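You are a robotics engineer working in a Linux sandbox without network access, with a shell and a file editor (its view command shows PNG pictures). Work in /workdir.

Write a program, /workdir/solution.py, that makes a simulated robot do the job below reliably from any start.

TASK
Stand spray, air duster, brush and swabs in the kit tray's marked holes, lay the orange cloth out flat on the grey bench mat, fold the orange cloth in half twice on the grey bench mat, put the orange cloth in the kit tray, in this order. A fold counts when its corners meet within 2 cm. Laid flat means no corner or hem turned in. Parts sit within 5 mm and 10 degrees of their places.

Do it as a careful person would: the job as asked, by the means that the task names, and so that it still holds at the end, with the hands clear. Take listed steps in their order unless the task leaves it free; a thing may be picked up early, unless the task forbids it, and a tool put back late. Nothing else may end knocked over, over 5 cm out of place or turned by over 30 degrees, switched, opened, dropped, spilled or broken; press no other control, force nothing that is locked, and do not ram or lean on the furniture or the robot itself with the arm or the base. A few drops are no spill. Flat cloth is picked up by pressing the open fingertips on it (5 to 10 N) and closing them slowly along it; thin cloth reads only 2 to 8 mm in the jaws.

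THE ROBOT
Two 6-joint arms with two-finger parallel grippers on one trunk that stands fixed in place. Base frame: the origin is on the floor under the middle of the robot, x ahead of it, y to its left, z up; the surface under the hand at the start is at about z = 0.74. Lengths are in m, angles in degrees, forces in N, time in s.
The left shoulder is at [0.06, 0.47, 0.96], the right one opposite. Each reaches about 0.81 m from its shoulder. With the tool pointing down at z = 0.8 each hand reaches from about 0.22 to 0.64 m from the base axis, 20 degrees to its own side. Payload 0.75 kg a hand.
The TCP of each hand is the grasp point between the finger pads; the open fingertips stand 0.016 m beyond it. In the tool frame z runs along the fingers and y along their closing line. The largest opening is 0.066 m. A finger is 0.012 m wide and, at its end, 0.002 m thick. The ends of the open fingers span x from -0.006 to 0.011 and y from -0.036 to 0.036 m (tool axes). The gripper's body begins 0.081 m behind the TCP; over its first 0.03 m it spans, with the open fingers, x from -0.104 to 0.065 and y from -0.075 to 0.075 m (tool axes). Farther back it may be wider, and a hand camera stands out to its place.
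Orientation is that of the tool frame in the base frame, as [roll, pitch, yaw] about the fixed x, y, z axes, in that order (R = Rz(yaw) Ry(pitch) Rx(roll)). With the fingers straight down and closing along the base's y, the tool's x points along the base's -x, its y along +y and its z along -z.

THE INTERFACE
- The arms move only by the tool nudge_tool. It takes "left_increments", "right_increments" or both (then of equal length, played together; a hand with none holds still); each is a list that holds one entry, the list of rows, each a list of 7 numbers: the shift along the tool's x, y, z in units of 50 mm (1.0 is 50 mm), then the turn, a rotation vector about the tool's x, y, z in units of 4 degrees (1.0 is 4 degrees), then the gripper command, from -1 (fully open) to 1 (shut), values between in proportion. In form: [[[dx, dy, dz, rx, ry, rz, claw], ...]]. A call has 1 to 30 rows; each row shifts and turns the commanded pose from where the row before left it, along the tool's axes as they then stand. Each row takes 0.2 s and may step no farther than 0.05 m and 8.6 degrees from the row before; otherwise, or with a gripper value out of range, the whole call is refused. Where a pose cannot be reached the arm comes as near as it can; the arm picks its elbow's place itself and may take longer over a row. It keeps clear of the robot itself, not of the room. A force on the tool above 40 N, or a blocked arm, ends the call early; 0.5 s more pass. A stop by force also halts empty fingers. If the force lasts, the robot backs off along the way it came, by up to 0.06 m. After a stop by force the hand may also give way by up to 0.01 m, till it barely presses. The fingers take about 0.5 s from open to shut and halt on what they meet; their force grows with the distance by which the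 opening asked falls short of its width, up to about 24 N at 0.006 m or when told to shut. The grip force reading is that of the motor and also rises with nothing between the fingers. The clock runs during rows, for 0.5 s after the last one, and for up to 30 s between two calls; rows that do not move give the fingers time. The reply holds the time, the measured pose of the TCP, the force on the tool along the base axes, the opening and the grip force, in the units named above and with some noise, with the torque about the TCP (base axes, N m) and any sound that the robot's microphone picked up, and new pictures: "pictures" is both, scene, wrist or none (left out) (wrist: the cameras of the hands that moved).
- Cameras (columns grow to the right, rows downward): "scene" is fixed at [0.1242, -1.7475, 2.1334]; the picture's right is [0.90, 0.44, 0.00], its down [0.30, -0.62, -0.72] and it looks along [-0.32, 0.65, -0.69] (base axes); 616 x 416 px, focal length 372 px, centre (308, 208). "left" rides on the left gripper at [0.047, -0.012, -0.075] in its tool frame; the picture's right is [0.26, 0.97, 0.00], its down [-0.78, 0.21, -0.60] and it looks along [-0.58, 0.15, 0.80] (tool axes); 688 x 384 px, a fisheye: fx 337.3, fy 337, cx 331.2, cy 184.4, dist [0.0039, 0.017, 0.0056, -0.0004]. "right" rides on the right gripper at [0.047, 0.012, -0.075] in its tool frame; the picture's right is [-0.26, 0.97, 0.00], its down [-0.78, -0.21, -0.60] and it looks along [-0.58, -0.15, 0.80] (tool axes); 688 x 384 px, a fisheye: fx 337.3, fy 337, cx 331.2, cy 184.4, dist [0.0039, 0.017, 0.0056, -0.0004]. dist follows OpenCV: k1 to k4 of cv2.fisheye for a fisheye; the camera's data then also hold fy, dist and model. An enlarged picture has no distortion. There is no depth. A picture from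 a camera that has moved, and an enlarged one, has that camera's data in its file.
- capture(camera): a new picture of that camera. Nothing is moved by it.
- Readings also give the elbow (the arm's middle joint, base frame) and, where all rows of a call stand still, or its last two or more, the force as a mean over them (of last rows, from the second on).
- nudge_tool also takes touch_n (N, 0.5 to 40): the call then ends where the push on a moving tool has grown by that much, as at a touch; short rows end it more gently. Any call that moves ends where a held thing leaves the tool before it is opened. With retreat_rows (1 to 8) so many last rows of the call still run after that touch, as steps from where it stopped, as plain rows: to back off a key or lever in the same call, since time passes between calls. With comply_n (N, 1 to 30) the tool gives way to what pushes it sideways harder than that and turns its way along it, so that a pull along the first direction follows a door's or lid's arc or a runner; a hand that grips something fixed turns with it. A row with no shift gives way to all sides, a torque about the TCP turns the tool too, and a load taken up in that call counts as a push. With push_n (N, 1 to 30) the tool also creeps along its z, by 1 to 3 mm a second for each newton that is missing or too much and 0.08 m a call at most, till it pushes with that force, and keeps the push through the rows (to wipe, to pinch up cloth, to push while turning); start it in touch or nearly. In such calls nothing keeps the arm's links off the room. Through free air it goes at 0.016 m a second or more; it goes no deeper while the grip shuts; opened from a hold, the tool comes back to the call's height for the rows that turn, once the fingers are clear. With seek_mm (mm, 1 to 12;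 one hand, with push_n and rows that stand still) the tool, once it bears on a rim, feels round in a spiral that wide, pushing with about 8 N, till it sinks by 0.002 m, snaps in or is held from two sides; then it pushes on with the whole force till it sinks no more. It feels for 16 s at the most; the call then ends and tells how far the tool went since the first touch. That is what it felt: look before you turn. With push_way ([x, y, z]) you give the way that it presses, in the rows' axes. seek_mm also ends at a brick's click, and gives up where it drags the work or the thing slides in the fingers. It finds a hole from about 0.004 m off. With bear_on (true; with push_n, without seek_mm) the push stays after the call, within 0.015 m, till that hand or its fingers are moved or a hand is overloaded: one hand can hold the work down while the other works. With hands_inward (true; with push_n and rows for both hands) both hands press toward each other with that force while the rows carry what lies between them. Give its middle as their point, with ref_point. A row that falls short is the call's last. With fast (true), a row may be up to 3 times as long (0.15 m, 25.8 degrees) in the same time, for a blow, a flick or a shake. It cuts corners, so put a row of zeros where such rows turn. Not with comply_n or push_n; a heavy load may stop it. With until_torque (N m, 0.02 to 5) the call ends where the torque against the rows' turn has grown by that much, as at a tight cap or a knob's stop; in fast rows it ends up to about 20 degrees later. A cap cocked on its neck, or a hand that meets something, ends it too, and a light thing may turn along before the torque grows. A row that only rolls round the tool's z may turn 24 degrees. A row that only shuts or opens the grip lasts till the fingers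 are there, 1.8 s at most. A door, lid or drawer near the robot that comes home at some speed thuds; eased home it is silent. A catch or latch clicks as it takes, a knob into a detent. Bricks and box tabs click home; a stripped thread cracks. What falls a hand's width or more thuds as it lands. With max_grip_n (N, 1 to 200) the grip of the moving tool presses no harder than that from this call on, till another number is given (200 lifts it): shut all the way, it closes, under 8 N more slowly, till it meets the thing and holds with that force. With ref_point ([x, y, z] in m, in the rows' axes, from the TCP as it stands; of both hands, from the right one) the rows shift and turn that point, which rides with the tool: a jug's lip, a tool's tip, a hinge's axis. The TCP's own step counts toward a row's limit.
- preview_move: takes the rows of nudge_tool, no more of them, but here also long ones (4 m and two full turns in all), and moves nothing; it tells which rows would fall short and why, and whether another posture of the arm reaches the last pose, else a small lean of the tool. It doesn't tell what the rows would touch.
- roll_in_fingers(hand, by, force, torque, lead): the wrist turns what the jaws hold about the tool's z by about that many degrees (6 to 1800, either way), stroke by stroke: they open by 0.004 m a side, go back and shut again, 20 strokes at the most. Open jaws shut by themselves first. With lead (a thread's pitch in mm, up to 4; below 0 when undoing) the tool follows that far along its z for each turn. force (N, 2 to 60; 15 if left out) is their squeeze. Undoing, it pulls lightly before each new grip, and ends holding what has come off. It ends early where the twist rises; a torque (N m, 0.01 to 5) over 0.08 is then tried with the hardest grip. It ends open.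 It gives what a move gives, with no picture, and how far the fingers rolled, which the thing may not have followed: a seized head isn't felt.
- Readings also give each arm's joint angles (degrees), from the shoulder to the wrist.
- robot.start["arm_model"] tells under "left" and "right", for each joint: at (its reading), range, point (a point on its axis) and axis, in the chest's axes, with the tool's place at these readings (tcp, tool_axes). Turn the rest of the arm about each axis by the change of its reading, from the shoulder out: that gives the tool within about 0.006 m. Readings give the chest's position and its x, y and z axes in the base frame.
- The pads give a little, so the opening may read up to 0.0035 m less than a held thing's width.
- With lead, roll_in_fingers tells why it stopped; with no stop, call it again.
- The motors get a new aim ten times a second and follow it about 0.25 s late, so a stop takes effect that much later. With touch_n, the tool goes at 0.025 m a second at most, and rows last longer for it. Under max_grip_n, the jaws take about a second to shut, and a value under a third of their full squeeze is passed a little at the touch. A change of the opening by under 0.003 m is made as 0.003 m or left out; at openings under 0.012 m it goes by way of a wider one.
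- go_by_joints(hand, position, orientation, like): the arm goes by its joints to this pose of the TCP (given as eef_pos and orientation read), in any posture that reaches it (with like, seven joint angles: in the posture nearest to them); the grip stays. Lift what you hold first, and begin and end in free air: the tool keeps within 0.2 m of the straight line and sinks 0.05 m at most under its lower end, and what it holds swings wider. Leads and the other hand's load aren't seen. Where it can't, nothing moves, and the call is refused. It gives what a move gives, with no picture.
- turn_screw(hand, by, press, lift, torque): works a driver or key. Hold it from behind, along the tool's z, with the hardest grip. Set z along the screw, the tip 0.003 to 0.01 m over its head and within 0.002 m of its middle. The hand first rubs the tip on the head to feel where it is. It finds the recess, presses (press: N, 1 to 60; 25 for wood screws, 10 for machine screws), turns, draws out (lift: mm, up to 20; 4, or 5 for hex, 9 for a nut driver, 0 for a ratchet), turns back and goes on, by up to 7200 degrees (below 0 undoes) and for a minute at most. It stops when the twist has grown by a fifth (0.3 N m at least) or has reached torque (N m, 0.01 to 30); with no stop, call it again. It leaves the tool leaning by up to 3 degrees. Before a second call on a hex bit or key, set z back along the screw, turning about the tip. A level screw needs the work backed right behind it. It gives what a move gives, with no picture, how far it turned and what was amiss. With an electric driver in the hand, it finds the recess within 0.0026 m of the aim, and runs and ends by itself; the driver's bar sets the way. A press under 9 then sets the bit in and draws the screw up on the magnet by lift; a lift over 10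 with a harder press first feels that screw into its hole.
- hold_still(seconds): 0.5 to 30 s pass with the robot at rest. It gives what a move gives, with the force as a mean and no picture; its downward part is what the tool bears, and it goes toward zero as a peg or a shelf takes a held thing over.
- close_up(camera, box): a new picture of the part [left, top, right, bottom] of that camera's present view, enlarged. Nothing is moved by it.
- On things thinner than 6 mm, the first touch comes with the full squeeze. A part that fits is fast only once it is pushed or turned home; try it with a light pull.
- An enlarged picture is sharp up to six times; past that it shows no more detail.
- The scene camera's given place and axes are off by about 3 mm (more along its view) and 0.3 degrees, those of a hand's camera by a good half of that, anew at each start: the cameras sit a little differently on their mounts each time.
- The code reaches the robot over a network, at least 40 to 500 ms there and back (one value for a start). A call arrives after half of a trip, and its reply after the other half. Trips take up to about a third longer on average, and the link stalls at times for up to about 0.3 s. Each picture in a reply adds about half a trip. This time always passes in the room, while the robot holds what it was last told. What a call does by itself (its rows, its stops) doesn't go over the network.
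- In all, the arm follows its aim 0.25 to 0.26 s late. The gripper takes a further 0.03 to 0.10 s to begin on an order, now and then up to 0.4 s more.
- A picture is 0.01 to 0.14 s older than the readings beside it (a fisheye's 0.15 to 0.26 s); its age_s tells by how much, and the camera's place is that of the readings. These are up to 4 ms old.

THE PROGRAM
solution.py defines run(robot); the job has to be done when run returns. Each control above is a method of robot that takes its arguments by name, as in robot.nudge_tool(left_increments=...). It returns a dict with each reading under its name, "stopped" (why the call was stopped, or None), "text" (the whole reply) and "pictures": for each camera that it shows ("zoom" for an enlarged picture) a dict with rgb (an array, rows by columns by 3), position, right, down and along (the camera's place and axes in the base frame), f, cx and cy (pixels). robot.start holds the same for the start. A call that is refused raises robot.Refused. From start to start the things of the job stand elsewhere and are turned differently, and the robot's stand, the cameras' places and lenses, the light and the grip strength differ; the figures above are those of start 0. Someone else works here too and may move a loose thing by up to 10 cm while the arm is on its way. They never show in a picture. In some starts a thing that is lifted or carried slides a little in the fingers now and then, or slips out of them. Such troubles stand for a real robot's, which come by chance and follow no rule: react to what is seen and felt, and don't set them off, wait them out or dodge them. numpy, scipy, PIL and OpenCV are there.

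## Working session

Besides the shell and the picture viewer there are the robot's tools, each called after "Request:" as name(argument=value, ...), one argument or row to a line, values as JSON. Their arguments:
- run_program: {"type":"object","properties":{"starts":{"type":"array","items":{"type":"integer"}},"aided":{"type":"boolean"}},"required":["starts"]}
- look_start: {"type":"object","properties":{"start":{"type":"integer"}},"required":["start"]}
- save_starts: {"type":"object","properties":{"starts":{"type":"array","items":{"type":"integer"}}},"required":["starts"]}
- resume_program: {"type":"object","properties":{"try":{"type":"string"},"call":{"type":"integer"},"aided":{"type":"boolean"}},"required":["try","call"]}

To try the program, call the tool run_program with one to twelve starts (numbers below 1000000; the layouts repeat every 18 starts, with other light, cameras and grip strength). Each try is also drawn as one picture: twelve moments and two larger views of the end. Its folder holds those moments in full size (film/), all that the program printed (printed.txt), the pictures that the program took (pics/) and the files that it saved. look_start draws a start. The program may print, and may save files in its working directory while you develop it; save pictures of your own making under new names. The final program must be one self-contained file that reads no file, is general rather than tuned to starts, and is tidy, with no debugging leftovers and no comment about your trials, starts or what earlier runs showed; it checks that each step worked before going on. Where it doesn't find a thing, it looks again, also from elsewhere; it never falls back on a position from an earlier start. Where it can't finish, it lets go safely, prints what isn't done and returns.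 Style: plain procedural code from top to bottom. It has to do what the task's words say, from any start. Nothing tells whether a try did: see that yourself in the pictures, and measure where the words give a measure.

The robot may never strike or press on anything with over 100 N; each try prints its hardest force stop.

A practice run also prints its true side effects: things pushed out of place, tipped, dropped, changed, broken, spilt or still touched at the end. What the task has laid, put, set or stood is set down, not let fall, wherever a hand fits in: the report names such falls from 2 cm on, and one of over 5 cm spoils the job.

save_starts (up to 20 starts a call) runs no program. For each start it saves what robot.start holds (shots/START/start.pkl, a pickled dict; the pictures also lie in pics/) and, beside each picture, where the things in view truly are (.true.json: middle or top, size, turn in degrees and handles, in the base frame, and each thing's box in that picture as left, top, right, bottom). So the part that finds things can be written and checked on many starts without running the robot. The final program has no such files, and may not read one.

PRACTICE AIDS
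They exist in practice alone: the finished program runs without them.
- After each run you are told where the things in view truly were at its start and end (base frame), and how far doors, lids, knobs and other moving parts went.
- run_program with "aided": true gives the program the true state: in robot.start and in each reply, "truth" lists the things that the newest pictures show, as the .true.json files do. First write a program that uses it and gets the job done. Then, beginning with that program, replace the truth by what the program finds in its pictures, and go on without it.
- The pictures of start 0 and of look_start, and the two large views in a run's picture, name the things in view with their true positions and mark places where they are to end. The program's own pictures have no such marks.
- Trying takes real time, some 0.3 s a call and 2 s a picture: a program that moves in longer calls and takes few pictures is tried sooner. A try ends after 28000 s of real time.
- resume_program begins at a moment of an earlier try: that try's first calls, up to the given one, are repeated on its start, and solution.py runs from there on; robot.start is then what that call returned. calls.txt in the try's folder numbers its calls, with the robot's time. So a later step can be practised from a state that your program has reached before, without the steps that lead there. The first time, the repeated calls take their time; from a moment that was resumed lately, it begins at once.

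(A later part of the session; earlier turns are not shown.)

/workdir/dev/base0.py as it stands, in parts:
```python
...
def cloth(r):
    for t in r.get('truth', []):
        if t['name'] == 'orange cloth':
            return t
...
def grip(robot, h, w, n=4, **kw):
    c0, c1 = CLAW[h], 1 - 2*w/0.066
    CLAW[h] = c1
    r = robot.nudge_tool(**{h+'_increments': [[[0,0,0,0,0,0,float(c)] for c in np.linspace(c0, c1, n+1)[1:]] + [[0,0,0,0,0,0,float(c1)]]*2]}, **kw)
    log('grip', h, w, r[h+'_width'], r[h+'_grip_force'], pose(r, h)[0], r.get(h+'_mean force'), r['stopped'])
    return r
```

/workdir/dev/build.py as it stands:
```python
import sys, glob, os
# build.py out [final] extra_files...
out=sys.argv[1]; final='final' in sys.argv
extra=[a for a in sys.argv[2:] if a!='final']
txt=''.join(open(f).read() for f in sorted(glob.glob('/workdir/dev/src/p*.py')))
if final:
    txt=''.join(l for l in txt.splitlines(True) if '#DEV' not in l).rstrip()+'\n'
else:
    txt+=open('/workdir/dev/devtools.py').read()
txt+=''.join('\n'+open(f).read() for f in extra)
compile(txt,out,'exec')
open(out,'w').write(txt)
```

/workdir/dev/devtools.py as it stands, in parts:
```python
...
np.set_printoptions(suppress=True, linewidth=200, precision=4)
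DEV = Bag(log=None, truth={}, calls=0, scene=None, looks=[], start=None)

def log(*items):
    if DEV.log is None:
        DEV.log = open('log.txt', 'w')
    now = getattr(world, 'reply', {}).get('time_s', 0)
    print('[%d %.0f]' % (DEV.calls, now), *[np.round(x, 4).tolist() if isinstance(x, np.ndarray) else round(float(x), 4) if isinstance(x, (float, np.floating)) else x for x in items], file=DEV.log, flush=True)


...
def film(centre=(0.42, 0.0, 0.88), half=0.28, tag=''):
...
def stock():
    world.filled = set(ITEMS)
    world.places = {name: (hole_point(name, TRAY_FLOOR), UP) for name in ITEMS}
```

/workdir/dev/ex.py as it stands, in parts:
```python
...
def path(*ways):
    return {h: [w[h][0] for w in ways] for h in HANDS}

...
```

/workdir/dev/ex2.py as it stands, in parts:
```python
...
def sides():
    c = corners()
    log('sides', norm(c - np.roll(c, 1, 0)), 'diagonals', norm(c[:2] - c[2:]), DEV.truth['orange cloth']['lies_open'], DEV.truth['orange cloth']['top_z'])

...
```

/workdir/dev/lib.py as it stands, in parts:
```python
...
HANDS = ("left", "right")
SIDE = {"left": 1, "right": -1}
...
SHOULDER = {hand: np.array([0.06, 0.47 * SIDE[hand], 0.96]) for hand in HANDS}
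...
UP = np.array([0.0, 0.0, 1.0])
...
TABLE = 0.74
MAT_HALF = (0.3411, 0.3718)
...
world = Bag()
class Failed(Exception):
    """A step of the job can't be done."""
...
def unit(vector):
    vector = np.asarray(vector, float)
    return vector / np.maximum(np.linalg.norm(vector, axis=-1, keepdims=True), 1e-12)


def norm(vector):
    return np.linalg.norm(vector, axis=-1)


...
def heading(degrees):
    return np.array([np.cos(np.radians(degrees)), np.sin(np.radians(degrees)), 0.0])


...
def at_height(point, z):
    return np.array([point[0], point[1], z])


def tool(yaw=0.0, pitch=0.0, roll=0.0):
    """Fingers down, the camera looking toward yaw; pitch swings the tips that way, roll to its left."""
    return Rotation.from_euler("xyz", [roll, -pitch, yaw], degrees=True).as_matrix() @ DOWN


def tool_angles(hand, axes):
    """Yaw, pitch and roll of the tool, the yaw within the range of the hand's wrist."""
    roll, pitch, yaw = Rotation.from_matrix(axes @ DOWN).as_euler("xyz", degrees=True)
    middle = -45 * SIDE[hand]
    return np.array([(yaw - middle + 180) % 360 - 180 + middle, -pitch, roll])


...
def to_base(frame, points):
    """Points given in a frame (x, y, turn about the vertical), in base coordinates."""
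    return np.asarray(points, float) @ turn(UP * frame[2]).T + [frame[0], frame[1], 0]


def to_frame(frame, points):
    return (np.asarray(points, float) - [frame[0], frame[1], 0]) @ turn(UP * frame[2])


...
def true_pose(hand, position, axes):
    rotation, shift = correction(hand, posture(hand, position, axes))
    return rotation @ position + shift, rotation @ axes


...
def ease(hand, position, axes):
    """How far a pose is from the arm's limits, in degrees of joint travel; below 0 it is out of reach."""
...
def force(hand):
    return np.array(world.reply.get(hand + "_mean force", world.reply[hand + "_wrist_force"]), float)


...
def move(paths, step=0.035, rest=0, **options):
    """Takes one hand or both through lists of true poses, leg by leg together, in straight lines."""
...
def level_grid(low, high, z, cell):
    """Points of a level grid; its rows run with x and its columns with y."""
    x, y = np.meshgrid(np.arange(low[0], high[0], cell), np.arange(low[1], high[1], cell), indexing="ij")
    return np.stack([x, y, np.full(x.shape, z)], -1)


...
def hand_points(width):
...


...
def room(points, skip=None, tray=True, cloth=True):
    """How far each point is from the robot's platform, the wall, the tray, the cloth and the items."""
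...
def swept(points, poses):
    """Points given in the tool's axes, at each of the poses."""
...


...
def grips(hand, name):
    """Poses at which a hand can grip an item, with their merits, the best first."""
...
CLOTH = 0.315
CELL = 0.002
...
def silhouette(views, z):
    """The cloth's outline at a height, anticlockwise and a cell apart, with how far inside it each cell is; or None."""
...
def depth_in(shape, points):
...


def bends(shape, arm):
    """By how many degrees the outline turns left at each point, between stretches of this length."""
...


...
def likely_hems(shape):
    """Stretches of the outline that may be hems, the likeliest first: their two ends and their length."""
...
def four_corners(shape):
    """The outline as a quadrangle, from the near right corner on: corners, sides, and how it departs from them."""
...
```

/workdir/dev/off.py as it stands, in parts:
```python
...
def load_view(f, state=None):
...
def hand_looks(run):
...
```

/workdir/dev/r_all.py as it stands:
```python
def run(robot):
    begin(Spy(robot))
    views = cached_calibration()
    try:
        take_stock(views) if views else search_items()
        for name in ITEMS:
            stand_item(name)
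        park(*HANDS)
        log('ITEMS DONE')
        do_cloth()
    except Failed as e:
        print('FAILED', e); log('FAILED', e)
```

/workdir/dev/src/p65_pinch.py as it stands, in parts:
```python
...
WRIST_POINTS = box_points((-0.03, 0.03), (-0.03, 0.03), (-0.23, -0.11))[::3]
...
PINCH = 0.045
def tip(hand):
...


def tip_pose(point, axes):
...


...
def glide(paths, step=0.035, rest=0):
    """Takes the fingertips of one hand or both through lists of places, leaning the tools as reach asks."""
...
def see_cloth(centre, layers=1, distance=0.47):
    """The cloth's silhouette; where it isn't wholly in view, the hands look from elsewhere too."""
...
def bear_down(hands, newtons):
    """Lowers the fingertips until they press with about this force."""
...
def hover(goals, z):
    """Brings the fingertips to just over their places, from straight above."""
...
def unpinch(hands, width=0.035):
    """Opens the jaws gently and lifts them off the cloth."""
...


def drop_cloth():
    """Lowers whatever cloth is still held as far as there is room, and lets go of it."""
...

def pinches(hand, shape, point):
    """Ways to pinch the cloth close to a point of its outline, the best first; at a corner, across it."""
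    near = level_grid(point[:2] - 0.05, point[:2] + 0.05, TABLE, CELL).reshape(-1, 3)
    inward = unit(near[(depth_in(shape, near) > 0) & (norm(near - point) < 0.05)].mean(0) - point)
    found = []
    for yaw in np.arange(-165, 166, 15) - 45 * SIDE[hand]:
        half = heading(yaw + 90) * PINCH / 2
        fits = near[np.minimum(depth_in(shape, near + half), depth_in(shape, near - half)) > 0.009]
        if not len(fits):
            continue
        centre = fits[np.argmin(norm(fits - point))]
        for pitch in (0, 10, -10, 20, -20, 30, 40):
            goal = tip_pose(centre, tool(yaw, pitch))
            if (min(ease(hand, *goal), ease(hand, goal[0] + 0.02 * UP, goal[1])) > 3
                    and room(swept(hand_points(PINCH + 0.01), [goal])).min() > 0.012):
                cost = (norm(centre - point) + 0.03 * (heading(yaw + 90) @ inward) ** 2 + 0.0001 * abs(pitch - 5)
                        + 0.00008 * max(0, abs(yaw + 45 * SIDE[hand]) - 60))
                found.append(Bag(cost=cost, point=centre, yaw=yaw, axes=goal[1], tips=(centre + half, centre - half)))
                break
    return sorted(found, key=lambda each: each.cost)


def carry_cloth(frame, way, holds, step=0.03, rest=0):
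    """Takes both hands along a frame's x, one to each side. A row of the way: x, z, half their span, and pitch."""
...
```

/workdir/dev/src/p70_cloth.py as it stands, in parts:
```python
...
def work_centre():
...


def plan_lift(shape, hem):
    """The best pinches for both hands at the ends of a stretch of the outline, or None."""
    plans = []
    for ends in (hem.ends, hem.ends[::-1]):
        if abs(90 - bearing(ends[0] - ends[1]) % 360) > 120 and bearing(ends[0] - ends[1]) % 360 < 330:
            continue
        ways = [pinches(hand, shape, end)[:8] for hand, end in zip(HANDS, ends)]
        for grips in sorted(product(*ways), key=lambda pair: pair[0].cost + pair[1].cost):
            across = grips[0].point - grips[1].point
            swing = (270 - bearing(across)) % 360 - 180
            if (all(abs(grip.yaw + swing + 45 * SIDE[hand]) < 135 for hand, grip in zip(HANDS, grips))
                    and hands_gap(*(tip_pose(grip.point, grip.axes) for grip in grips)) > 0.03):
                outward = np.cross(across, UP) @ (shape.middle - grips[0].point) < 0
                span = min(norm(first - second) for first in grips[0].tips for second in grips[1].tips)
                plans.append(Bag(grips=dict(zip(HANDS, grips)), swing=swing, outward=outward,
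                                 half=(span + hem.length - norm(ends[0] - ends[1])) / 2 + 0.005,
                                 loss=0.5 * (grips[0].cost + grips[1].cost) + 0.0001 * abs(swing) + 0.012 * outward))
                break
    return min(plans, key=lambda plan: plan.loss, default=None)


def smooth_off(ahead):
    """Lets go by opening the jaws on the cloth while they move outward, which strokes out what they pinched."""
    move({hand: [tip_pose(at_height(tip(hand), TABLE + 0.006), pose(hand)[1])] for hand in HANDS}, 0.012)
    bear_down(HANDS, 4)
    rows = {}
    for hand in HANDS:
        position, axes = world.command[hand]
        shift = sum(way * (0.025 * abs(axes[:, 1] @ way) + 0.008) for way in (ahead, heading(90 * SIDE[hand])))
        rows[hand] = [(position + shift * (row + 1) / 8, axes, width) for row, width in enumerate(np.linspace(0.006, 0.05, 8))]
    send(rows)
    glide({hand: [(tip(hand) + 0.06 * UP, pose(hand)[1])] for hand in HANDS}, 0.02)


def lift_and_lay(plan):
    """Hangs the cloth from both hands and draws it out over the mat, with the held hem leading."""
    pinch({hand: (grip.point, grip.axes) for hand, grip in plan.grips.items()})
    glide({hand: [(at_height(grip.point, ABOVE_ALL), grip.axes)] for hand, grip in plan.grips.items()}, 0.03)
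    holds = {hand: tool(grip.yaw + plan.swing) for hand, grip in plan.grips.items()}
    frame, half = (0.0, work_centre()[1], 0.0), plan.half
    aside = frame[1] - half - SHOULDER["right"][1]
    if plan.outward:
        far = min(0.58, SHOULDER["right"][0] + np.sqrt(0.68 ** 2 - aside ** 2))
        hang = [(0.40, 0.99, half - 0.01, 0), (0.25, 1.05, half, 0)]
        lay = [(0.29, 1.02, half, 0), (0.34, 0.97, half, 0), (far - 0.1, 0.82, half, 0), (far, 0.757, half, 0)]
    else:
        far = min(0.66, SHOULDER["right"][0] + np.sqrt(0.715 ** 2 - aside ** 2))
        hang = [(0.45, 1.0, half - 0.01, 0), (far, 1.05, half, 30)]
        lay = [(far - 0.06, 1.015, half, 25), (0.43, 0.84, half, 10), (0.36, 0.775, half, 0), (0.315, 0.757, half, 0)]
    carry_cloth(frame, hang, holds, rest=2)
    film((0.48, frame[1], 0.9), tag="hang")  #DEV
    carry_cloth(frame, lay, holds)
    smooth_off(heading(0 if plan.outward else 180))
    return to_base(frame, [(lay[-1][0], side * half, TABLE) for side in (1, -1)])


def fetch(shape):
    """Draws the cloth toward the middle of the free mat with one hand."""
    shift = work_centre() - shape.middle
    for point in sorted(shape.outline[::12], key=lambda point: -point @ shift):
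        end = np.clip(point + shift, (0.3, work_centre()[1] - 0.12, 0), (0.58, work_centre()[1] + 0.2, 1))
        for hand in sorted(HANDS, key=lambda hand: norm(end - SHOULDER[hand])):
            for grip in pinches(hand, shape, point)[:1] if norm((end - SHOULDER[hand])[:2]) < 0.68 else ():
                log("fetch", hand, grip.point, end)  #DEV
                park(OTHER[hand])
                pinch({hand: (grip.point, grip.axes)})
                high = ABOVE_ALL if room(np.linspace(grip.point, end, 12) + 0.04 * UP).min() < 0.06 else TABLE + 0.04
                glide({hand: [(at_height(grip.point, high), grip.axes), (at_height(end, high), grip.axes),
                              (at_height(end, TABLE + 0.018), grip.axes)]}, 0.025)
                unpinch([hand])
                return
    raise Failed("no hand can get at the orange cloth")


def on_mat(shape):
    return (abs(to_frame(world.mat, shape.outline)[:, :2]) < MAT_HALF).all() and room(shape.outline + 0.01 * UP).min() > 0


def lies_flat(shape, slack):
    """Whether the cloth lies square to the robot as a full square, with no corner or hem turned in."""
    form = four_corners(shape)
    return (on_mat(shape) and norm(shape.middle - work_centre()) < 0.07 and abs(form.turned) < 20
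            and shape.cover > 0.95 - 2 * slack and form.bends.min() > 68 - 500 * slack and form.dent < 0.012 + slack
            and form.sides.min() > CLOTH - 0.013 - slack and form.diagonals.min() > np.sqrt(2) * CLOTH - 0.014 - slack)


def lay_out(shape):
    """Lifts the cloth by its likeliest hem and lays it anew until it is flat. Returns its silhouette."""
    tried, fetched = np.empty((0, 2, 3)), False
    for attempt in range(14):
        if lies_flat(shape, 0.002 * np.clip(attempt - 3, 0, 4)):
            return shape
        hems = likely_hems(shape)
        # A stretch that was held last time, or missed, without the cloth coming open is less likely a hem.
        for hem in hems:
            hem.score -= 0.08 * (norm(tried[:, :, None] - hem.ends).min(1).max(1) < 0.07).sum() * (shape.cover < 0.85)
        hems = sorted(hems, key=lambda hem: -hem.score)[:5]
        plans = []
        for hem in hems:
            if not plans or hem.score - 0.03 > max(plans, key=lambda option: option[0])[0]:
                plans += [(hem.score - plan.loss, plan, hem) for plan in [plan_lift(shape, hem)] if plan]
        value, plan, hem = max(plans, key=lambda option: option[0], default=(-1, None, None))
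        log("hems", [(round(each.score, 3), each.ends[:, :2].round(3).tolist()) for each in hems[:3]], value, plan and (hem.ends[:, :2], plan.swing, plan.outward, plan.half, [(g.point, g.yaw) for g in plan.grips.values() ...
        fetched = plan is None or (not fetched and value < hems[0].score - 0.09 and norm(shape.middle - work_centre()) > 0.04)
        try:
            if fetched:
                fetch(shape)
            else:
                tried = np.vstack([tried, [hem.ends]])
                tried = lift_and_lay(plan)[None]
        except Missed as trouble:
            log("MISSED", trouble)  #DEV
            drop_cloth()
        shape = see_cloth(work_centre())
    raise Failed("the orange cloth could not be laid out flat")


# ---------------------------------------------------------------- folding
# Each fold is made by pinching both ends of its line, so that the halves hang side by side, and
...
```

```bash
cd /workdir; python3 - <<'EOF'
import re
p='dev/src/p65_pinch.py'; s=open(p).read()
s=s.replace('''def pinches(hand, shape, point):
    """Ways to pinch the cloth close to a point of its outline, the best first; at a corner, across it."""
    near = level_grid(point[:2] - 0.05, point[:2] + 0.05, TABLE, CELL).reshape(-1, 3)
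    inward = unit(near[(depth_in(shape, near) > 0) & (norm(near - point) < 0.05)].mean(0) - point)
    found = []''','''def feasible(hand, poses, width):
    """Whether a hand with this opening can take these poses, clear of everything but the cloth."""
    return (min(ease(hand, position + lift * UP, axes) for position, axes in poses for lift in (0, 0.02)) > 3
            and room(swept(np.vstack([hand_points(width), WRIST_POINTS]), poses)).min() > 0.012)


def pinches(hand, shape, point, hem):
    """Ways to pinch the cloth close to a point of its outline, the best first: those that close across the hem."""
    near = level_grid(point[:2] - 0.06, point[:2] + 0.06, TABLE, CELL).reshape(-1, 3)
    found = []''')
s=s.replace('''            if (min(ease(hand, *goal), ease(hand, goal[0] + 0.02 * UP, goal[1])) > 3
                    and room(swept(hand_points(PINCH + 0.01), [goal])).min() > 0.012):
                cost = (norm(centre - point) + 0.03 * (heading(yaw + 90) @ inward) ** 2 + 0.0001 * abs(pitch - 5)
                        + 0.00008 * max(0, abs(yaw + 45 * SIDE[hand]) - 60))''','''            if feasible(hand, [goal], PINCH + 0.01):
                cost = (norm(centre - point) + 0.025 * (heading(yaw + 90) @ unit(hem)) ** 2 + 0.0001 * abs(pitch - 5)
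                        + 0.00008 * max(0, abs(yaw + 45 * SIDE[hand]) - 60))''')
open(p,'w').write(s)

p='dev/src/p70_cloth.py'; s=open(p).read()
s=s.replace("ways = [pinches(hand, shape, end)[:8] for hand, end in zip(HANDS, ends)]","ways = [pinches(hand, shape, end, ends[0] - ends[1])[:10] for hand, end in zip(HANDS, ends)]")
s=s.replace("for grip in pinches(hand, shape, point)[:1]","for grip in pinches(hand, shape, point, np.zeros(3))[:1]")
a=s.index("def smooth_off"); b=s.index("def lift_and_lay")
s=s[:a]+s[b:]
a=s.index("    aside = frame[1]"); b=s.index("def fetch")
s=s[:a]+'''    aside = frame[1] - half - SHOULDER["right"][1]
    if plan.outward:
        far = min(0.61, SHOULDER["right"][0] + np.sqrt(0.68 ** 2 - aside ** 2))
        hang = [(0.40, 0.99, half - 0.01, 0), (0.25, 1.05, half, 0)]
        lay = [(0.29, 1.02, half, 0), (0.34, 0.97, half, 0), (far - 0.1, 0.83, half, 15), (far, 0.762, half, 25)]
    else:
        far = min(0.66, SHOULDER["right"][0] + np.sqrt(0.715 ** 2 - aside ** 2))
        near = max(0.28, world.mat[0] - MAT_HALF[0] + 0.065)
        hang = [(0.45, 1.0, half - 0.01, 0), (far, 1.05, half, 30)]
        lay = [(far - 0.06, 1.015, half, 25), (near + 0.12, 0.84, half, 0), (near + 0.045, 0.785, half, -20),
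               (near, 0.762, half, -25)]
    carry_cloth(frame, hang, holds, rest=2)
    film((0.48, frame[1], 0.9), tag="hang")  #DEV
    carry_cloth(frame, lay, holds)
    unpinch(HANDS, 0.03)
    return to_base(frame, [(lay[-1][0], side * half, TABLE) for side in (1, -1)])


def plan_stroke(shape):
    """The longest way to draw the open cloth along by the corners of its near or its far hem, or None."""
    form = four_corners(shape)
    if shape.cover < 0.83 or form.sides.min() < 0.25 or abs(form.turned) > 15:
        return None
    along = unit(form.corners[1:3].sum(0) - form.corners[::3].sum(0))
    for length, (way, ends) in product((0.08, 0.065, 0.05, 0.035), ((1, [2, 1]), (-1, [3, 0]))):
        corners, plan = form.corners[ends], {}
        for hand, corner in zip(HANDS, corners):
            outward = np.cross(UP, along) * SIDE[hand]
            near = level_grid(corner[:2] - 0.05, corner[:2] + 0.05, TABLE, CELL).reshape(-1, 3)
            start = near[np.argmin(norm(near - corner + 0.018 * (way * along + outward)) + (depth_in(shape, near) < 0.015))]
            end = corners.mean(0) + length * way * along + (CLOTH / 2 + 0.004) * outward + start - corner
            for pitch, yaw in product(way * np.array([10, 20, 30]), SIDE[hand] * np.array([0, -30, -60])):
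                axes = tool(yaw, pitch)
                if hand not in plan and feasible(hand, [tip_pose(point, axes) for point in np.linspace(start, end, 3)], 0.02):
                    plan[hand] = start, end, axes
        if (len(plan) == 2 and norm(corners[0] - corners[1]) > 0.275 and form.bends[ends].min() > 50
                and (abs(to_frame(world.mat, [end for _, end, _ in plan.values()])[:, :2]) < np.subtract(MAT_HALF, 0.035)).all()):
            return plan
    return None


def stroke_out(plan):
    """Slides the cloth along under the fingertips, which pulls out ripples and unrolls what is tucked under behind."""
    for hand in HANDS:
        world.jaws[hand] = 0.014
    hover({hand: (start, axes) for hand, (start, _, axes) in plan.items()}, TABLE + 0.006)
    for _ in range(6):
        bear_down(HANDS, 4)
        left = {hand: at_height(end - tip(hand), 0) for hand, (_, end, _) in plan.items()}
        log("stroke", [(left[hand][:2] * 1000, round(tip(hand)[2] * 1000, 1), force(hand)) for hand in HANDS])  #DEV
        longest = max(map(norm, left.values()))
        paths = {}
        for hand in HANDS:
            position, axes = true_pose(hand, *world.command[hand])
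            ease_off = np.clip(force(hand)[2] - 6, 0, 5) * 0.0006
            paths[hand] = [(position + left[hand] * min(1, 0.04 / longest) + ease_off * UP, axes)]
        if longest < 0.008 or move(paths, 0.01):
            break
    glide({hand: [(tip(hand) + 0.05 * UP, axes)] for hand, (_, _, axes) in plan.items()}, 0.02)


'''+s[b:]
a=s.index("def lies_flat"); b=s.index("# ---------------------------------------------------------------- folding")
s=s[:a]+'''def lies_flat(shape, slack):
    """Whether the cloth lies square to the robot as a full square, with no corner or hem turned in."""
    form = four_corners(shape)
    return (on_mat(shape) and (abs(shape.middle - work_centre()) < (0.11, 0.05, 1)).all() and abs(form.turned) < 20
            and shape.cover > 0.95 - 2 * slack and form.bends.min() > 68 - 500 * slack and form.dent < 0.012 + slack
            and form.sides.min() > CLOTH - 0.013 - slack and form.diagonals.min() > np.sqrt(2) * CLOTH - 0.014 - slack)


def lay_anew(shape, tried):
    """Lifts the cloth by its likeliest hem and lays it, or else fetches it nearer. Returns where the held hem lies."""
    hems = likely_hems(shape)
    # A stretch that was held last time, or missed, without the cloth coming open is less likely a hem.
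    for hem in hems:
        hem.score -= (norm(tried[:, :, None] - hem.ends).min(1).max(1) < 0.07).sum() * (0.08 if shape.cover < 0.85 else 0.02)
    hems = sorted(hems, key=lambda hem: -hem.score)[:5]
    value, plan = -1, None
    for hem in hems:
        option = plan_lift(shape, hem) if hem.score - 0.03 > value else None
        if option and hem.score - option.loss > value:
            value, plan = hem.score - option.loss, option
    log("hems", [(round(float(each.score), 3), each.ends[:, :2].round(3).tolist()) for each in hems[:3]], value, plan and (round(float(plan.swing)), bool(plan.outward), float(plan.half), [(g.point[:2].round(3).tolist(), int(g.yaw)) for g in plan.grips.values()]))  #DEV
    if plan is None or (value < hems[0].score - 0.09 and norm(shape.middle - work_centre()) > 0.06 and not world.fetched):
        world.fetched = True
        fetch(shape)
        return tried[:0]
    world.fetched = False
    try:
        return lift_and_lay(plan)[None]
    except Missed as trouble:
        log("MISSED", trouble)  #DEV
        drop_cloth()
        return np.vstack([tried, [[grip.point for grip in plan.grips.values()]]])


def lay_out(shape):
    """Lays the cloth anew and strokes it out until it is flat. Returns its silhouette."""
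    tried, strokes, world.fetched = np.empty((0, 2, 3)), 0, False
    for attempt in range(30):
        if lies_flat(shape, 0.001 * np.clip(attempt - 5, 0, 8)):
            return shape
        DEV.attempts = getattr(DEV, "attempts", 0) + 1  #DEV
        if DEV.attempts > DEV.cap: break  #DEV
        plan = plan_stroke(shape) if strokes < 3 else None
        try:
            if plan:
                strokes += 1
                log("STROKE", [(a[:2].round(3).tolist(), b[:2].round(3).tolist(), tool_angles(h, c).round().tolist()) for h, (a, b, c) in plan.items()])  #DEV
                stroke_out(plan)
            else:
                strokes, tried = 0, lay_anew(shape, tried)
        except Missed as trouble:
            log("MISSED", trouble)  #DEV
            drop_cloth()
        shape = see_cloth(work_centre() + [0.02, 0, 0])
    raise Failed("the orange cloth could not be laid out flat")


'''+s[b:]
open(p,'w').write(s)
p='dev/devtools.py'; s=open(p).read()
s=s.replace("DEV = Bag(log=None,","DEV = Bag(cap=8, log=None,")
open(p,'w').write(s)
EOF
cat > dev/an24.py <<'EOF'
import sys; sys.path.insert(0,'/workdir/dev')
from off import *
import time
F=hand_looks('038_start4')
for a,b in zip(F,F[1:]):
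    if 'left' in a and 'right' in b:
        V=[load_view(a),load_view(b)]; world.heap=[]
        for dy,dx in ((0,0),(0.1,0),(0.1,0.05)):
            t0=np.array(world.tray); world.tray=t0+[dx,dy,0]; stock()
            shape=silhouette(V,TABLE+0.004)
            shape.outline=shape.outline+[0,dy+0.012,0]; shape.origin=shape.origin+[0,dy+0.012,0]; shape.middle=shape.middle+[0,dy+0.012,0]
            t=time.time(); p=plan_stroke(shape)
            hem=likely_hems(shape)[0]; q=plan_lift(shape,hem)
            print(V[0].name,dy,dx,'%.2f'%(time.time()-t),p and [(a[:2].round(3).tolist(), b[:2].round(3).tolist(), tool_angles(h, c).round().tolist()[:2]) for h, (a, b, c) in p.items()], q and (round(q.swing),[(int(g.yaw),round(float(g.cost),3)) for g in q.grips.values()]))
            world.tray=t0
EOF
python3 dev/an24.py
```

```text
0004_left 0 0 0.09 None (3, [(-105, 0.032), (90, 0.048)])
0004_left 0.1 0 0.07 None None
0004_left 0.1 0.05 0.07 None None
0031_left 0 0 0.13 None (84, [(0, 0.034), (30, 0.04)])
0031_left 0.1 0 0.12 None None
0031_left 0.1 0.05 0.12 None None
0047_left 0 0 0.09 [([0.32, 0.166], [0.241, 0.19], [0.0, -20.0]), ([0.315, -0.076], [0.234, -0.097], [0.0, -20.0])] (-3, [(-90, 0.031), (90, 0.031)])
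0047_left 0.1 0 0.12 None None
0047_left 0.1 0.05 0.12 None None
0062_left 0 0 0.05 [([0.579, 0.162], [0.646, 0.17], [-30.0, 20.0]), ([0.548, -0.102], [0.642, -0.113], [30.0, 30.0])] (4, [(-90, 0.032), (90, 0.031)])
0062_left 0.1 0 0.06 [([0.318, 0.271], [0.23, 0.278], [0.0, -20.0]), ([0.296, -0.004], [0.224, -0.009], [0.0, -30.0])] (4, [(-90, 0.032), (90, 0.031)])
0062_left 0.1 0.05 0.07 [([0.318, 0.271], [0.23, 0.278], [0.0, -20.0]), ([0.296, -0.004], [0.224, -0.009], [0.0, -30.0])] (4, [(-90, 0.032), (90, 0.031)])
0086_left 0 0 0.08 [([0.32, 0.163], [0.222, 0.169], [0.0, -30.0]), ([0.294, -0.106], [0.232, -0.117], [0.0, -20.0])] (-1, [(-90, 0.031), (90, 0.031)])
0086_left 0.1 0 0.09 [([0.32, 0.263], [0.222, 0.269], [0.0, -30.0]), ([0.294, -0.006], [0.232, -0.017], [0.0, -20.0])] (-3, [(-90, 0.031), (30, 0.056)])
0086_left 0.1 0.05 0.08 [([0.32, 0.263], [0.222, 0.269], [0.0, -30.0]), ([0.294, -0.006], [0.232, -0.017], [0.0, -20.0])] None
0112_left 0 0 0.11 None (-86, [(-60, 0.057), (0, 0.031)])
0112_left 0.1 0 0.11 None (-86, [(-75, 0.064), (30, 0.044)])
0112_left 0.1 0.05 0.11 None (94, [(-30, 0.036), (-60, 0.061)])
0143_left 0 0 0.10 [([0.584, 0.145], [0.664, 0.152], [-30.0, 30.0]), ([0.589, -0.116], [0.639, -0.134], [0.0, 30.0])] (0, [(-90, 0.03), (90, 0.031)])
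0143_left 0.1 0 0.12 None None
0143_left 0.1 0.05 0.12 None None
0172_left 0 0 0.09 [([0.574, 0.172], [0.631, 0.183], [0.0, 20.0]), ([0.567, -0.096], [0.641, -0.104], [30.0, 30.0])] (1, [(-90, 0.031), (90, 0.032)])
0172_left 0.1 0 0.11 None (-1, [(-90, 0.031), (30, 0.053)])
0172_left 0.1 0.05 0.11 None None
0211_left 0 0 0.06 [([0.335, 0.157], [0.241, 0.156], [0.0, -20.0]), ([0.32, -0.124], [0.255, -0.131], [0.0, -10.0])] (3, [(-90, 0.032), (90, 0.032)])
0211_left 0.1 0 0.06 [([0.335, 0.257], [0.241, 0.256], [0.0, -20.0]), ([0.32, -0.024], [0.255, -0.031], [0.0, -10.0])] (3, [(-90, 0.032), (90, 0.032)])
0211_left 0.1 0.05 0.06 [([0.335, 0.257], [0.241, 0.256], [0.0, -20.0]), ([0.32, -0.024], [0.255, -0.031], [0.0, -10.0])] (3, [(-90, 0.032), (90, 0.032)])
0242_left 0 0 0.09 [([0.305, 0.173], [0.245, 0.188], [0.0, -20.0]), ([0.334, -0.082], [0.235, -0.09], [0.0, -20.0])] (1, [(-90, 0.032), (90, 0.03)])
0242_left 0.1 0 0.12 None None
0242_left 0.1 0.05 0.11 None None
0281_left 0 0 0.05 [([0.334, 0.183], [0.254, 0.19], [0.0, -10.0]), ([0.329, -0.094], [0.249, -0.097], [0.0, -10.0])] (1, [(-90, 0.032), (90, 0.031)])
0281_left 0.1 0 0.08 None (1, [(-90, 0.032), (90, 0.031)])
0281_left 0.1 0.05 0.08 None (1, [(-90, 0.032), (90, 0.031)])
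0309_left 0 0 0.08 [([0.301, 0.174], [0.236, 0.186], [0.0, -20.0]), ([0.331, -0.083], [0.236, -0.095], [0.0, -20.0])] (1, [(-90, 0.031), (90, 0.031)])
0309_left 0.1 0 0.09 [([0.301, 0.274], [0.251, 0.286], [0.0, -10.0]), ([0.331, 0.017], [0.251, 0.005], [0.0, -10.0])] (-1, [(-90, 0.031), (30, 0.055)])
0309_left 0.1 0.05 0.09 [([0.301, 0.274], [0.251, 0.286], [0.0, -10.0]), ([0.331, 0.017], [0.251, 0.005], [0.0, -10.0])] None
0341_left 0 0 0.07 [([0.33, 0.181], [0.26, 0.191], [0.0, -10.0]), ([0.354, -0.084], [0.264, -0.096], [0.0, -10.0])] (-3, [(-90, 0.031), (90, 0.032)])
0341_left 0.1 0 0.10 None None
0341_left 0.1 0.05 0.10 None None
0356_left 0 0 0.05 [([0.578, 0.157], [0.64, 0.173], [-30.0, 20.0]), ([0.55, -0.101], [0.648, -0.113], [30.0, 30.0])] (1, [(-90, 0.031), (90, 0.032)])
0356_left 0.1 0 0.06 [([0.324, 0.261], [0.236, 0.263], [0.0, -20.0]), ([0.316, -0.018], [0.244, -0.024], [0.0, -20.0])] (1, [(-90, 0.031), (90, 0.032)])
0356_left 0.1 0.05 0.06 [([0.324, 0.261], [0.236, 0.263], [0.0, -20.0]), ([0.316, -0.018], [0.244, -0.024], [0.0, -20.0])] (1, [(-90, 0.031), (90, 0.032)])
0389_left 0 0 0.08 [([0.569, 0.159], [0.651, 0.161], [0.0, 30.0]), ([0.557, -0.114], [0.635, -0.126], [0.0, 30.0])] (3, [(-90, 0.03), (90, 0.03)])
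0389_left 0.1 0 0.11 [([0.303, 0.267], [0.271, 0.282], [0.0, -10.0]), ([0.323, 0.01], [0.254, 0.001], [0.0, -10.0])] None
0389_left 0.1 0.05 0.11 [([0.303, 0.267], [0.271, 0.282], [0.0, -10.0]), ([0.323, 0.01], [0.254, 0.001], [0.0, -10.0])] None
```

```bash
cd /workdir; python3 dev/build.py solution.py dev/r_all.py
```

```text
(no output)
```

Request:
run_program(
  starts=[0,10,11,13],
  aided=true,
)

```text
start 0: the program ran to its end; ended at 754 s after 498 calls; force stops 0; side effects: none; picture: runs/039_start0/film.png
truly, at the start (base frame, m): screen spray bottle middle [0.547, 0.112, 0.795], turned 65.0 degrees; air duster can middle [0.482, 0.249, 0.802], turned -32.0 degrees; keyboard brush middle [0.28, 0.198, 0.788], turned -90.0 degrees; swab tube middle [0.412, 0.275, 0.783], turned 47.0 degrees; orange cloth middle [0.438, -0.013, 0.761], its own corners [[0.341, 0.014, 0.764], [0.435, -0.032, 0.743], [0.41, -0.093, 0.793], [0.514, 0.125, 0.743]], 30% lying open; grey bench mat top [0.484, -0.048, 0.74], turned -90.0 degrees; kit tray top [0.315, -0.29, 0.744], turned -90.0 degrees; kit tray middle [0.355, -0.29, 0.757], turned -90.0 degrees
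truly, at the end (base frame, m): screen spray bottle middle [0.471, -0.212, 0.799], turned 34.0 degrees; air duster can middle [0.473, -0.267, 0.806], turned -120.0 degrees; keyboard brush middle [0.47, -0.324, 0.792], turned -101.0 degrees; swab tube middle [0.472, -0.37, 0.787], turned 99.0 degrees; orange cloth middle [0.519, 0.038, 0.752], its own corners [[0.551, 0.026, 0.743], [0.621, 0.15, 0.751], [0.343, 0.122, 0.759], [0.551, -0.001, 0.743]], 40% lying open; grey bench mat top [0.484, -0.048, 0.74], turned -90.0 degrees; kit tray top [0.315, -0.29, 0.744], turned -90.0 degrees; kit tray middle [0.355, -0.29, 0.757], turned -90.0 degrees
FAILED the orange cloth could not be laid out flat

start 10: the program ran to its end; ended at 793 s after 499 calls; force stops 0; side effects: none; picture: runs/039_start10/film.png
truly, at the start (base frame, m): screen spray bottle middle [0.268, 0.224, 0.795], turned 24.0 degrees; air duster can middle [0.538, 0.24, 0.802], turned -37.0 degrees; keyboard brush middle [0.233, 0.14, 0.788], turned -90.0 degrees; swab tube middle [0.422, 0.248, 0.783], turned -153.0 degrees; orange cloth middle [0.395, 0.029, 0.759], its own corners [[0.296, 0.049, 0.743], [0.389, 0.005, 0.743], [0.47, -0.102, 0.743], [0.463, 0.167, 0.743]], 35% lying open; grey bench mat top [0.484, -0.048, 0.74], turned -90.0 degrees; kit tray top [0.315, -0.29, 0.744], turned -90.0 degrees; kit tray middle [0.355, -0.29, 0.757], turned -90.0 degrees
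truly, at the end (base frame, m): screen spray bottle middle [0.473, -0.212, 0.799], turned -106.0 degrees; air duster can middle [0.471, -0.268, 0.806], turned 127.0 degrees; keyboard brush middle [0.472, -0.323, 0.792], turned -150.0 degrees; swab tube middle [0.472, -0.369, 0.787], turned 85.0 degrees; orange cloth middle [0.491, 0.029, 0.745], its own corners [[0.338, 0.185, 0.745], [0.344, -0.134, 0.745], [0.636, -0.123, 0.743], [0.628, 0.187, 0.743]], 93% lying open; grey bench mat top [0.484, -0.048, 0.74], turned -90.0 degrees; kit tray top [0.315, -0.29, 0.744], turned -90.0 degrees; kit tray middle [0.355, -0.29, 0.757], turned -90.0 degrees
FAILED the orange cloth could not be laid out flat

start 11: the program ran to its end; ended at 641 s after 448 calls; force stops 0; side effects: none; picture: runs/039_start11/film.png
truly, at the start (base frame, m): screen spray bottle middle [0.29, 0.302, 0.795], turned -54.0 degrees; air duster can middle [0.367, 0.264, 0.802], turned 29.0 degrees; keyboard brush middle [0.23, 0.274, 0.788], turned -114.0 degrees; swab tube middle [0.468, 0.357, 0.783], turned -91.0 degrees; orange cloth middle [0.372, 0.11, 0.762], its own corners [[0.272, 0.152, 0.75], [0.363, 0.085, 0.743], [0.35, 0.027, 0.777], [0.44, 0.232, 0.742]], 30% lying open; grey bench mat top [0.484, 0.052, 0.74], turned -90.0 degrees; kit tray top [0.315, -0.19, 0.744], turned -90.0 degrees; kit tray middle [0.355, -0.19, 0.757], turned -90.0 degrees; key cap middle [0.355, -0.427, 0.757], turned -90.0 degrees
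truly, at the end (base frame, m): screen spray bottle middle [0.471, -0.111, 0.799], turned -120.0 degrees; air duster can middle [0.471, -0.168, 0.806], turned -9.0 degrees; keyboard brush middle [0.471, -0.222, 0.792], turned 174.0 degrees; swab tube middle [0.471, -0.269, 0.787], turned -178.0 degrees; orange cloth middle [0.36, 0.139, 0.75], its own corners [[0.276, -0.009, 0.743], [0.422, 0.101, 0.743], [0.257, 0.266, 0.743], [0.248, 0.266, 0.744]], 54% lying open; grey bench mat top [0.484, 0.052, 0.74], turned -90.0 degrees; kit tray top [0.315, -0.19, 0.744], turned -90.0 degrees; kit tray middle [0.355, -0.19, 0.757], turned -90.0 degrees
FAILED the orange cloth could not be laid out flat

start 13: the program ran to its end; ended at 445 s after 347 calls; force stops 0; side effects: none; picture: runs/039_start13/film.png
truly, at the start (base frame, m): screen spray bottle middle [0.257, 0.283, 0.795], turned 1.0 degrees; air duster can middle [0.619, 0.26, 0.802], turned 100.0 degrees; keyboard brush middle [0.357, 0.263, 0.788], turned -66.0 degrees; swab tube middle [0.227, 0.191, 0.783], turned 38.0 degrees; orange cloth middle [0.428, -0.023, 0.76], its own corners [[0.327, 0.003, 0.77], [0.427, -0.042, 0.743], [0.493, -0.153, 0.778], [0.482, 0.118, 0.743]], 35% lying open; grey bench mat top [0.484, -0.048, 0.74], turned -90.0 degrees; kit tray top [0.315, -0.29, 0.744], turned -90.0 degrees; kit tray middle [0.355, -0.29, 0.757], turned -90.0 degrees; key cap middle [0.395, -0.527, 0.757], turned -90.0 degrees; key cap middle [0.355, -0.527, 0.757], turned -90.0 degrees; key cap middle [0.435, -0.527, 0.757], turned -90.0 degrees; key cap middle [0.315, -0.527, 0.757], turned -90.0 degrees; key cap middle [0.275, -0.527, 0.757], turned 0.0 degrees
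truly, at the end (base frame, m): screen spray bottle middle [0.47, -0.212, 0.799], turned -61.0 degrees; air duster can middle [0.469, -0.267, 0.806], turned 36.0 degrees; keyboard brush middle [0.469, -0.319, 0.793], turned 121.0 degrees; swab tube middle [0.49, -0.34, 0.787], turned -21.0 degrees; orange cloth middle [0.428, -0.023, 0.76], its own corners [[0.327, 0.003, 0.77], [0.427, -0.042, 0.743], [0.493, -0.153, 0.778], [0.482, 0.118, 0.743]], 35% lying open; grey bench mat top [0.484, -0.048, 0.74], turned -90.0 degrees; kit tray top [0.315, -0.29, 0.744], turned -90.0 degrees; kit tray middle [0.355, -0.29, 0.757], turned -90.0 degrees; key cap middle [0.395, -0.527, 0.757], turned -90.0 degrees; key cap middle [0.435, -0.527, 0.757], turned -90.0 degrees; key cap middle [0.355, -0.527, 0.757], turned -90.0 degrees; key cap middle [0.395, -0.565, 0.757], turned -90.0 degrees; key cap middle [0.435, -0.565, 0.757], turned 180.0 degrees; key cap middle [0.355, -0.565, 0.757], turned 0.0 degrees; white drying board middle [0.355, -0.565, 0.749], turned -90.0 degrees; key cap middle [0.395, -0.603, 0.757], turned 0.0 degrees
FAILED no hand can get at the swabs
```

```bash
cd /workdir; for s in 0 10 11 13; do cp runs/039_start$s/cal.pkl dev/cache/$s.pkl 2>/dev/null; done; python3 dev/shp.py 6 v 039_start0 039_start10 039_start11 | cut -c1-150; grep -c . runs/039*/log.txt; grep "ITEMS DONE" runs/039*/log.txt
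```

```text
039 s0 256 layers1 cover 0.29 true 0.3 whole True hems  [176 115 193 172] [257 200] [72 24 57 43] dent 33 bulge 30
039 s0 274 layers1 cover 0.72 true 0.7 whole True hems  [236 264 317 217] [356 371] [58 21 86 84] dent 13 bulge 23
039 s0 291 layers1 cover 0.92 true 0.95 whole False hems  [273 313 282 310] [416 418] [92 79 78 67] dent 6 bulge 14
039 s0 294 layers1 cover 0.95 true 0.95 whole True hems  [279 312 289 308] [417 424] [92 69 79 81] dent 3 bulge 15
039 s0 309 layers1 cover 1.01 true 0.99 whole True hems  [313 311 313 313] [443 441] [84 73 77 78] dent 7 bulge 12
039 s0 328 layers2 cover 0.51 true 0.52 whole True hems  [321 157 318 151] [357 352] [92 80 78 86] dent 7 bulge 6
039 s0 372 layers1 cover 0.34 true 0.35 whole True hems  [148 223 155 164] [218 267] [20 55 80 77] dent 0 bulge 46
039 s0 386 layers1 cover 0.54 true 0.57 whole False hems  [157 301 174 302] [358 330] [75 71 80 72] dent 16 bulge 20
039 s0 389 layers1 cover 0.52 true 0.57 whole True hems  [161 301 169 285] [351 320] [50 78 91 51] dent 14 bulge 19
039 s0 404 layers1 cover 0.94 true 0.93 whole True hems  [307 304 295 313] [435 427] [83 72 92 77] dent 13 bulge 11
039 s0 415 layers1 cover 0.81 true 1.0 whole False hems  [281 278 276 285] [404 387] [93 64 85 85] dent 3 bulge 7
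039 s0 418 layers1 cover 0.98 true 1.0 whole True hems  [311 305 311 306] [436 436] [85 70 77 78] dent 8 bulge 8
039 s0 428 layers1 cover 1.01 true 0.99 whole True hems  [312 312 314 312] [441 443] [77 71 73 85] dent 5 bulge 12
039 s0 444 layers2 cover 0.52 true 0.52 whole True hems  [318 154 319 149] [354 352] [81 86 74 75] dent 2 bulge 8
039 s0 481 layers1 cover 0.30 true 0.3 whole True hems  [145 177 150 155] [220 223] [59 70 73 50] dent 1 bulge 25
039 s0 497 layers1 cover 0.40 true 0.4 whole True hems  [236 234 286 123] [243 352] [10 71 92 94] dent 55 bulge 24
039 s10 240 layers1 cover 0.34 true 0.35 whole True hems  [ 48 237 205 232] [277 227] [78  6 63 96] dent 36 bulge 40
039 s10 258 layers1 cover 0.92 true 0.92 whole True hems  [263 310 317 312] [430 418] [72 96 74 83] dent 22 bulge 9
039 s10 275 layers1 cover 1.02 true 1.0 whole False hems  [314 318 312 313] [447 442] [77 71 81 87] dent 5 bulge 9
039 s10 278 layers1 cover 1.02 true 1.0 whole True hems  [314 316 313 312] [447 441] [77 71 76 80] dent 5 bulge 8
039 s10 297 layers2 cover 0.52 true 0.5 whole True hems  [319 153 318 154] [352 355] [72 92 72 73] dent 2 bulge 6
039 s10 337 layers1 cover 0.32 true 0.33 whole True hems  [166 188 142 151] [216 240] [44 78 76 77] dent 1 bulge 30
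039 s10 353 layers1 cover 0.62 true 0.65 whole False hems  [247 292 162 267] [339 348] [48 73 70 71] dent 14 bulge 25
039 s10 356 layers1 cover 0.65 true 0.65 whole True hems  [245 293 181 266] [339 360] [54 78 70 72] dent 15 bulge 25
039 s10 372 layers1 cover 0.98 true 0.96 whole True hems  [297 308 302 314] [433 431] [83 79 72 77] dent 13 bulge 10
039 s10 383 layers1 cover 1.00 true 0.99 whole False hems  [315 314 309 310] [438 445] [81 83 68 78] dent 11 bulge 11
039 s10 386 layers1 cover 1.00 true 0.99 whole True hems  [314 316 309 309] [438 444] [81 79 67 78] dent 11 bulge 12
039 s10 396 layers1 cover 1.00 true 0.99 whole True hems  [311 315 308 315] [444 439] [85 74 74 68] dent 7 bulge 13
039 s10 416 layers2 cover 0.52 true 0.51 whole True hems  [319 156 316 149] [350 355] [85 88 65 86] dent 3 bulge 10
039 s10 458 layers1 cover 0.31 true 0.32 whole True hems  [178 199 132 158] [199 266] [32 69 81 76] dent 27 bulge 39
039 s10 475 layers1 cover 0.74 true 0.73 whole False hems  [206 307 187 316] [362 374] [37 79 77 93] dent 7 bulge 70
039 s10 478 layers1 cover 0.74 true 0.73 whole True hems  [255 307 186 271] [354 369] [ 7 75 76 65] dent 3 bulge 38
039 s10 498 layers1 cover 0.93 true 0.93 whole True hems  [289 311 284 317] [426 425] [85 48 78 80] dent 7 bulge 11
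039 s11 249 layers1 cover 0.29 true 0.3 whole True hems  [159 126 197 188] [251 214] [ 83  12  29 104] dent 33 bulge 19
039 s11 273 layers1 cover 0.74 true 0.74 whole True hems  [312 285 256 224] [363 395] [44 74 55 83] dent 39 bulge 30
039 s11 279 layers1 cover 0.74 true 0.74 whole True hems  [311 285 257 224] [363 394] [44 71 57 83] dent 39 bulge 29
039 s11 311 layers1 cover 0.92 true 0.92 whole False hems  [308 314 302 235] [395 422] [76 80 71 75] dent 7 bulge 30
039 s11 314 layers1 cover 0.92 true 0.92 whole True hems  [307 314 304 233] [394 422] [61 80 72 76] dent 7 bulge 31
039 s11 332 layers1 cover 0.51 true 0.52 whole False hems  [270 170 272 156] [316 316] [47 71 74 48] dent 19 bulge 25
039 s11 335 layers1 cover 0.52 true 0.52 whole True hems  [272 168 303 144] [316 336] [49 72 69 70] dent 18 bulge 35
039 s11 359 layers1 cover 0.95 true 0.95 whole False hems  [294 316 304 277] [398 442] [64 78 81 84] dent 2 bulge 21
039 s11 362 layers1 cover 0.97 true 0.95 whole True hems  [300 317 305 270] [397 442] [34 78 81 71] dent 1 bulge 25
039 s11 378 layers1 cover 0.95 true 0.94 whole True hems  [305 311 280 306] [435 414] [73 73 97 79] dent 7 bulge 8
039 s11 393 layers1 cover 0.92 true 1.0 whole False hems  [271 315 293 316] [418 429] [86 78 80 92] dent 3 bulge 8
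039 s11 396 layers1 cover 1.02 true 1.0 whole True hems  [313 317 316 313] [447 442] [70 78 81 78] dent 4 bulge 9
039 s11 415 layers2 cover 0.51 true 0.5 whole True hems  [321 140 317 149] [354 347] [93 75 69 73] dent 5 bulge 10
039 s11 441 layers1 cover 0.54 true 0.54 whole False hems  [147 293 145 282] [322 323] [66 21 83 80] dent 2 bulge 55
039 s11 444 layers1 cover 0.55 true 0.54 whole True hems  [151 286 152 281] [322 321] [58  7 81 73] dent 1 bulge 50
runs/039_start0/log.txt:204
runs/039_start10/log.txt:202
runs/039_start11/log.txt:176
runs/039_start13/log.txt:123
runs/039_start0/log.txt:[254 294] ITEMS DONE
runs/039_start10/log.txt:[238 283] ITEMS DONE
runs/039_start11/log.txt:[247 295] ITEMS DONE
```

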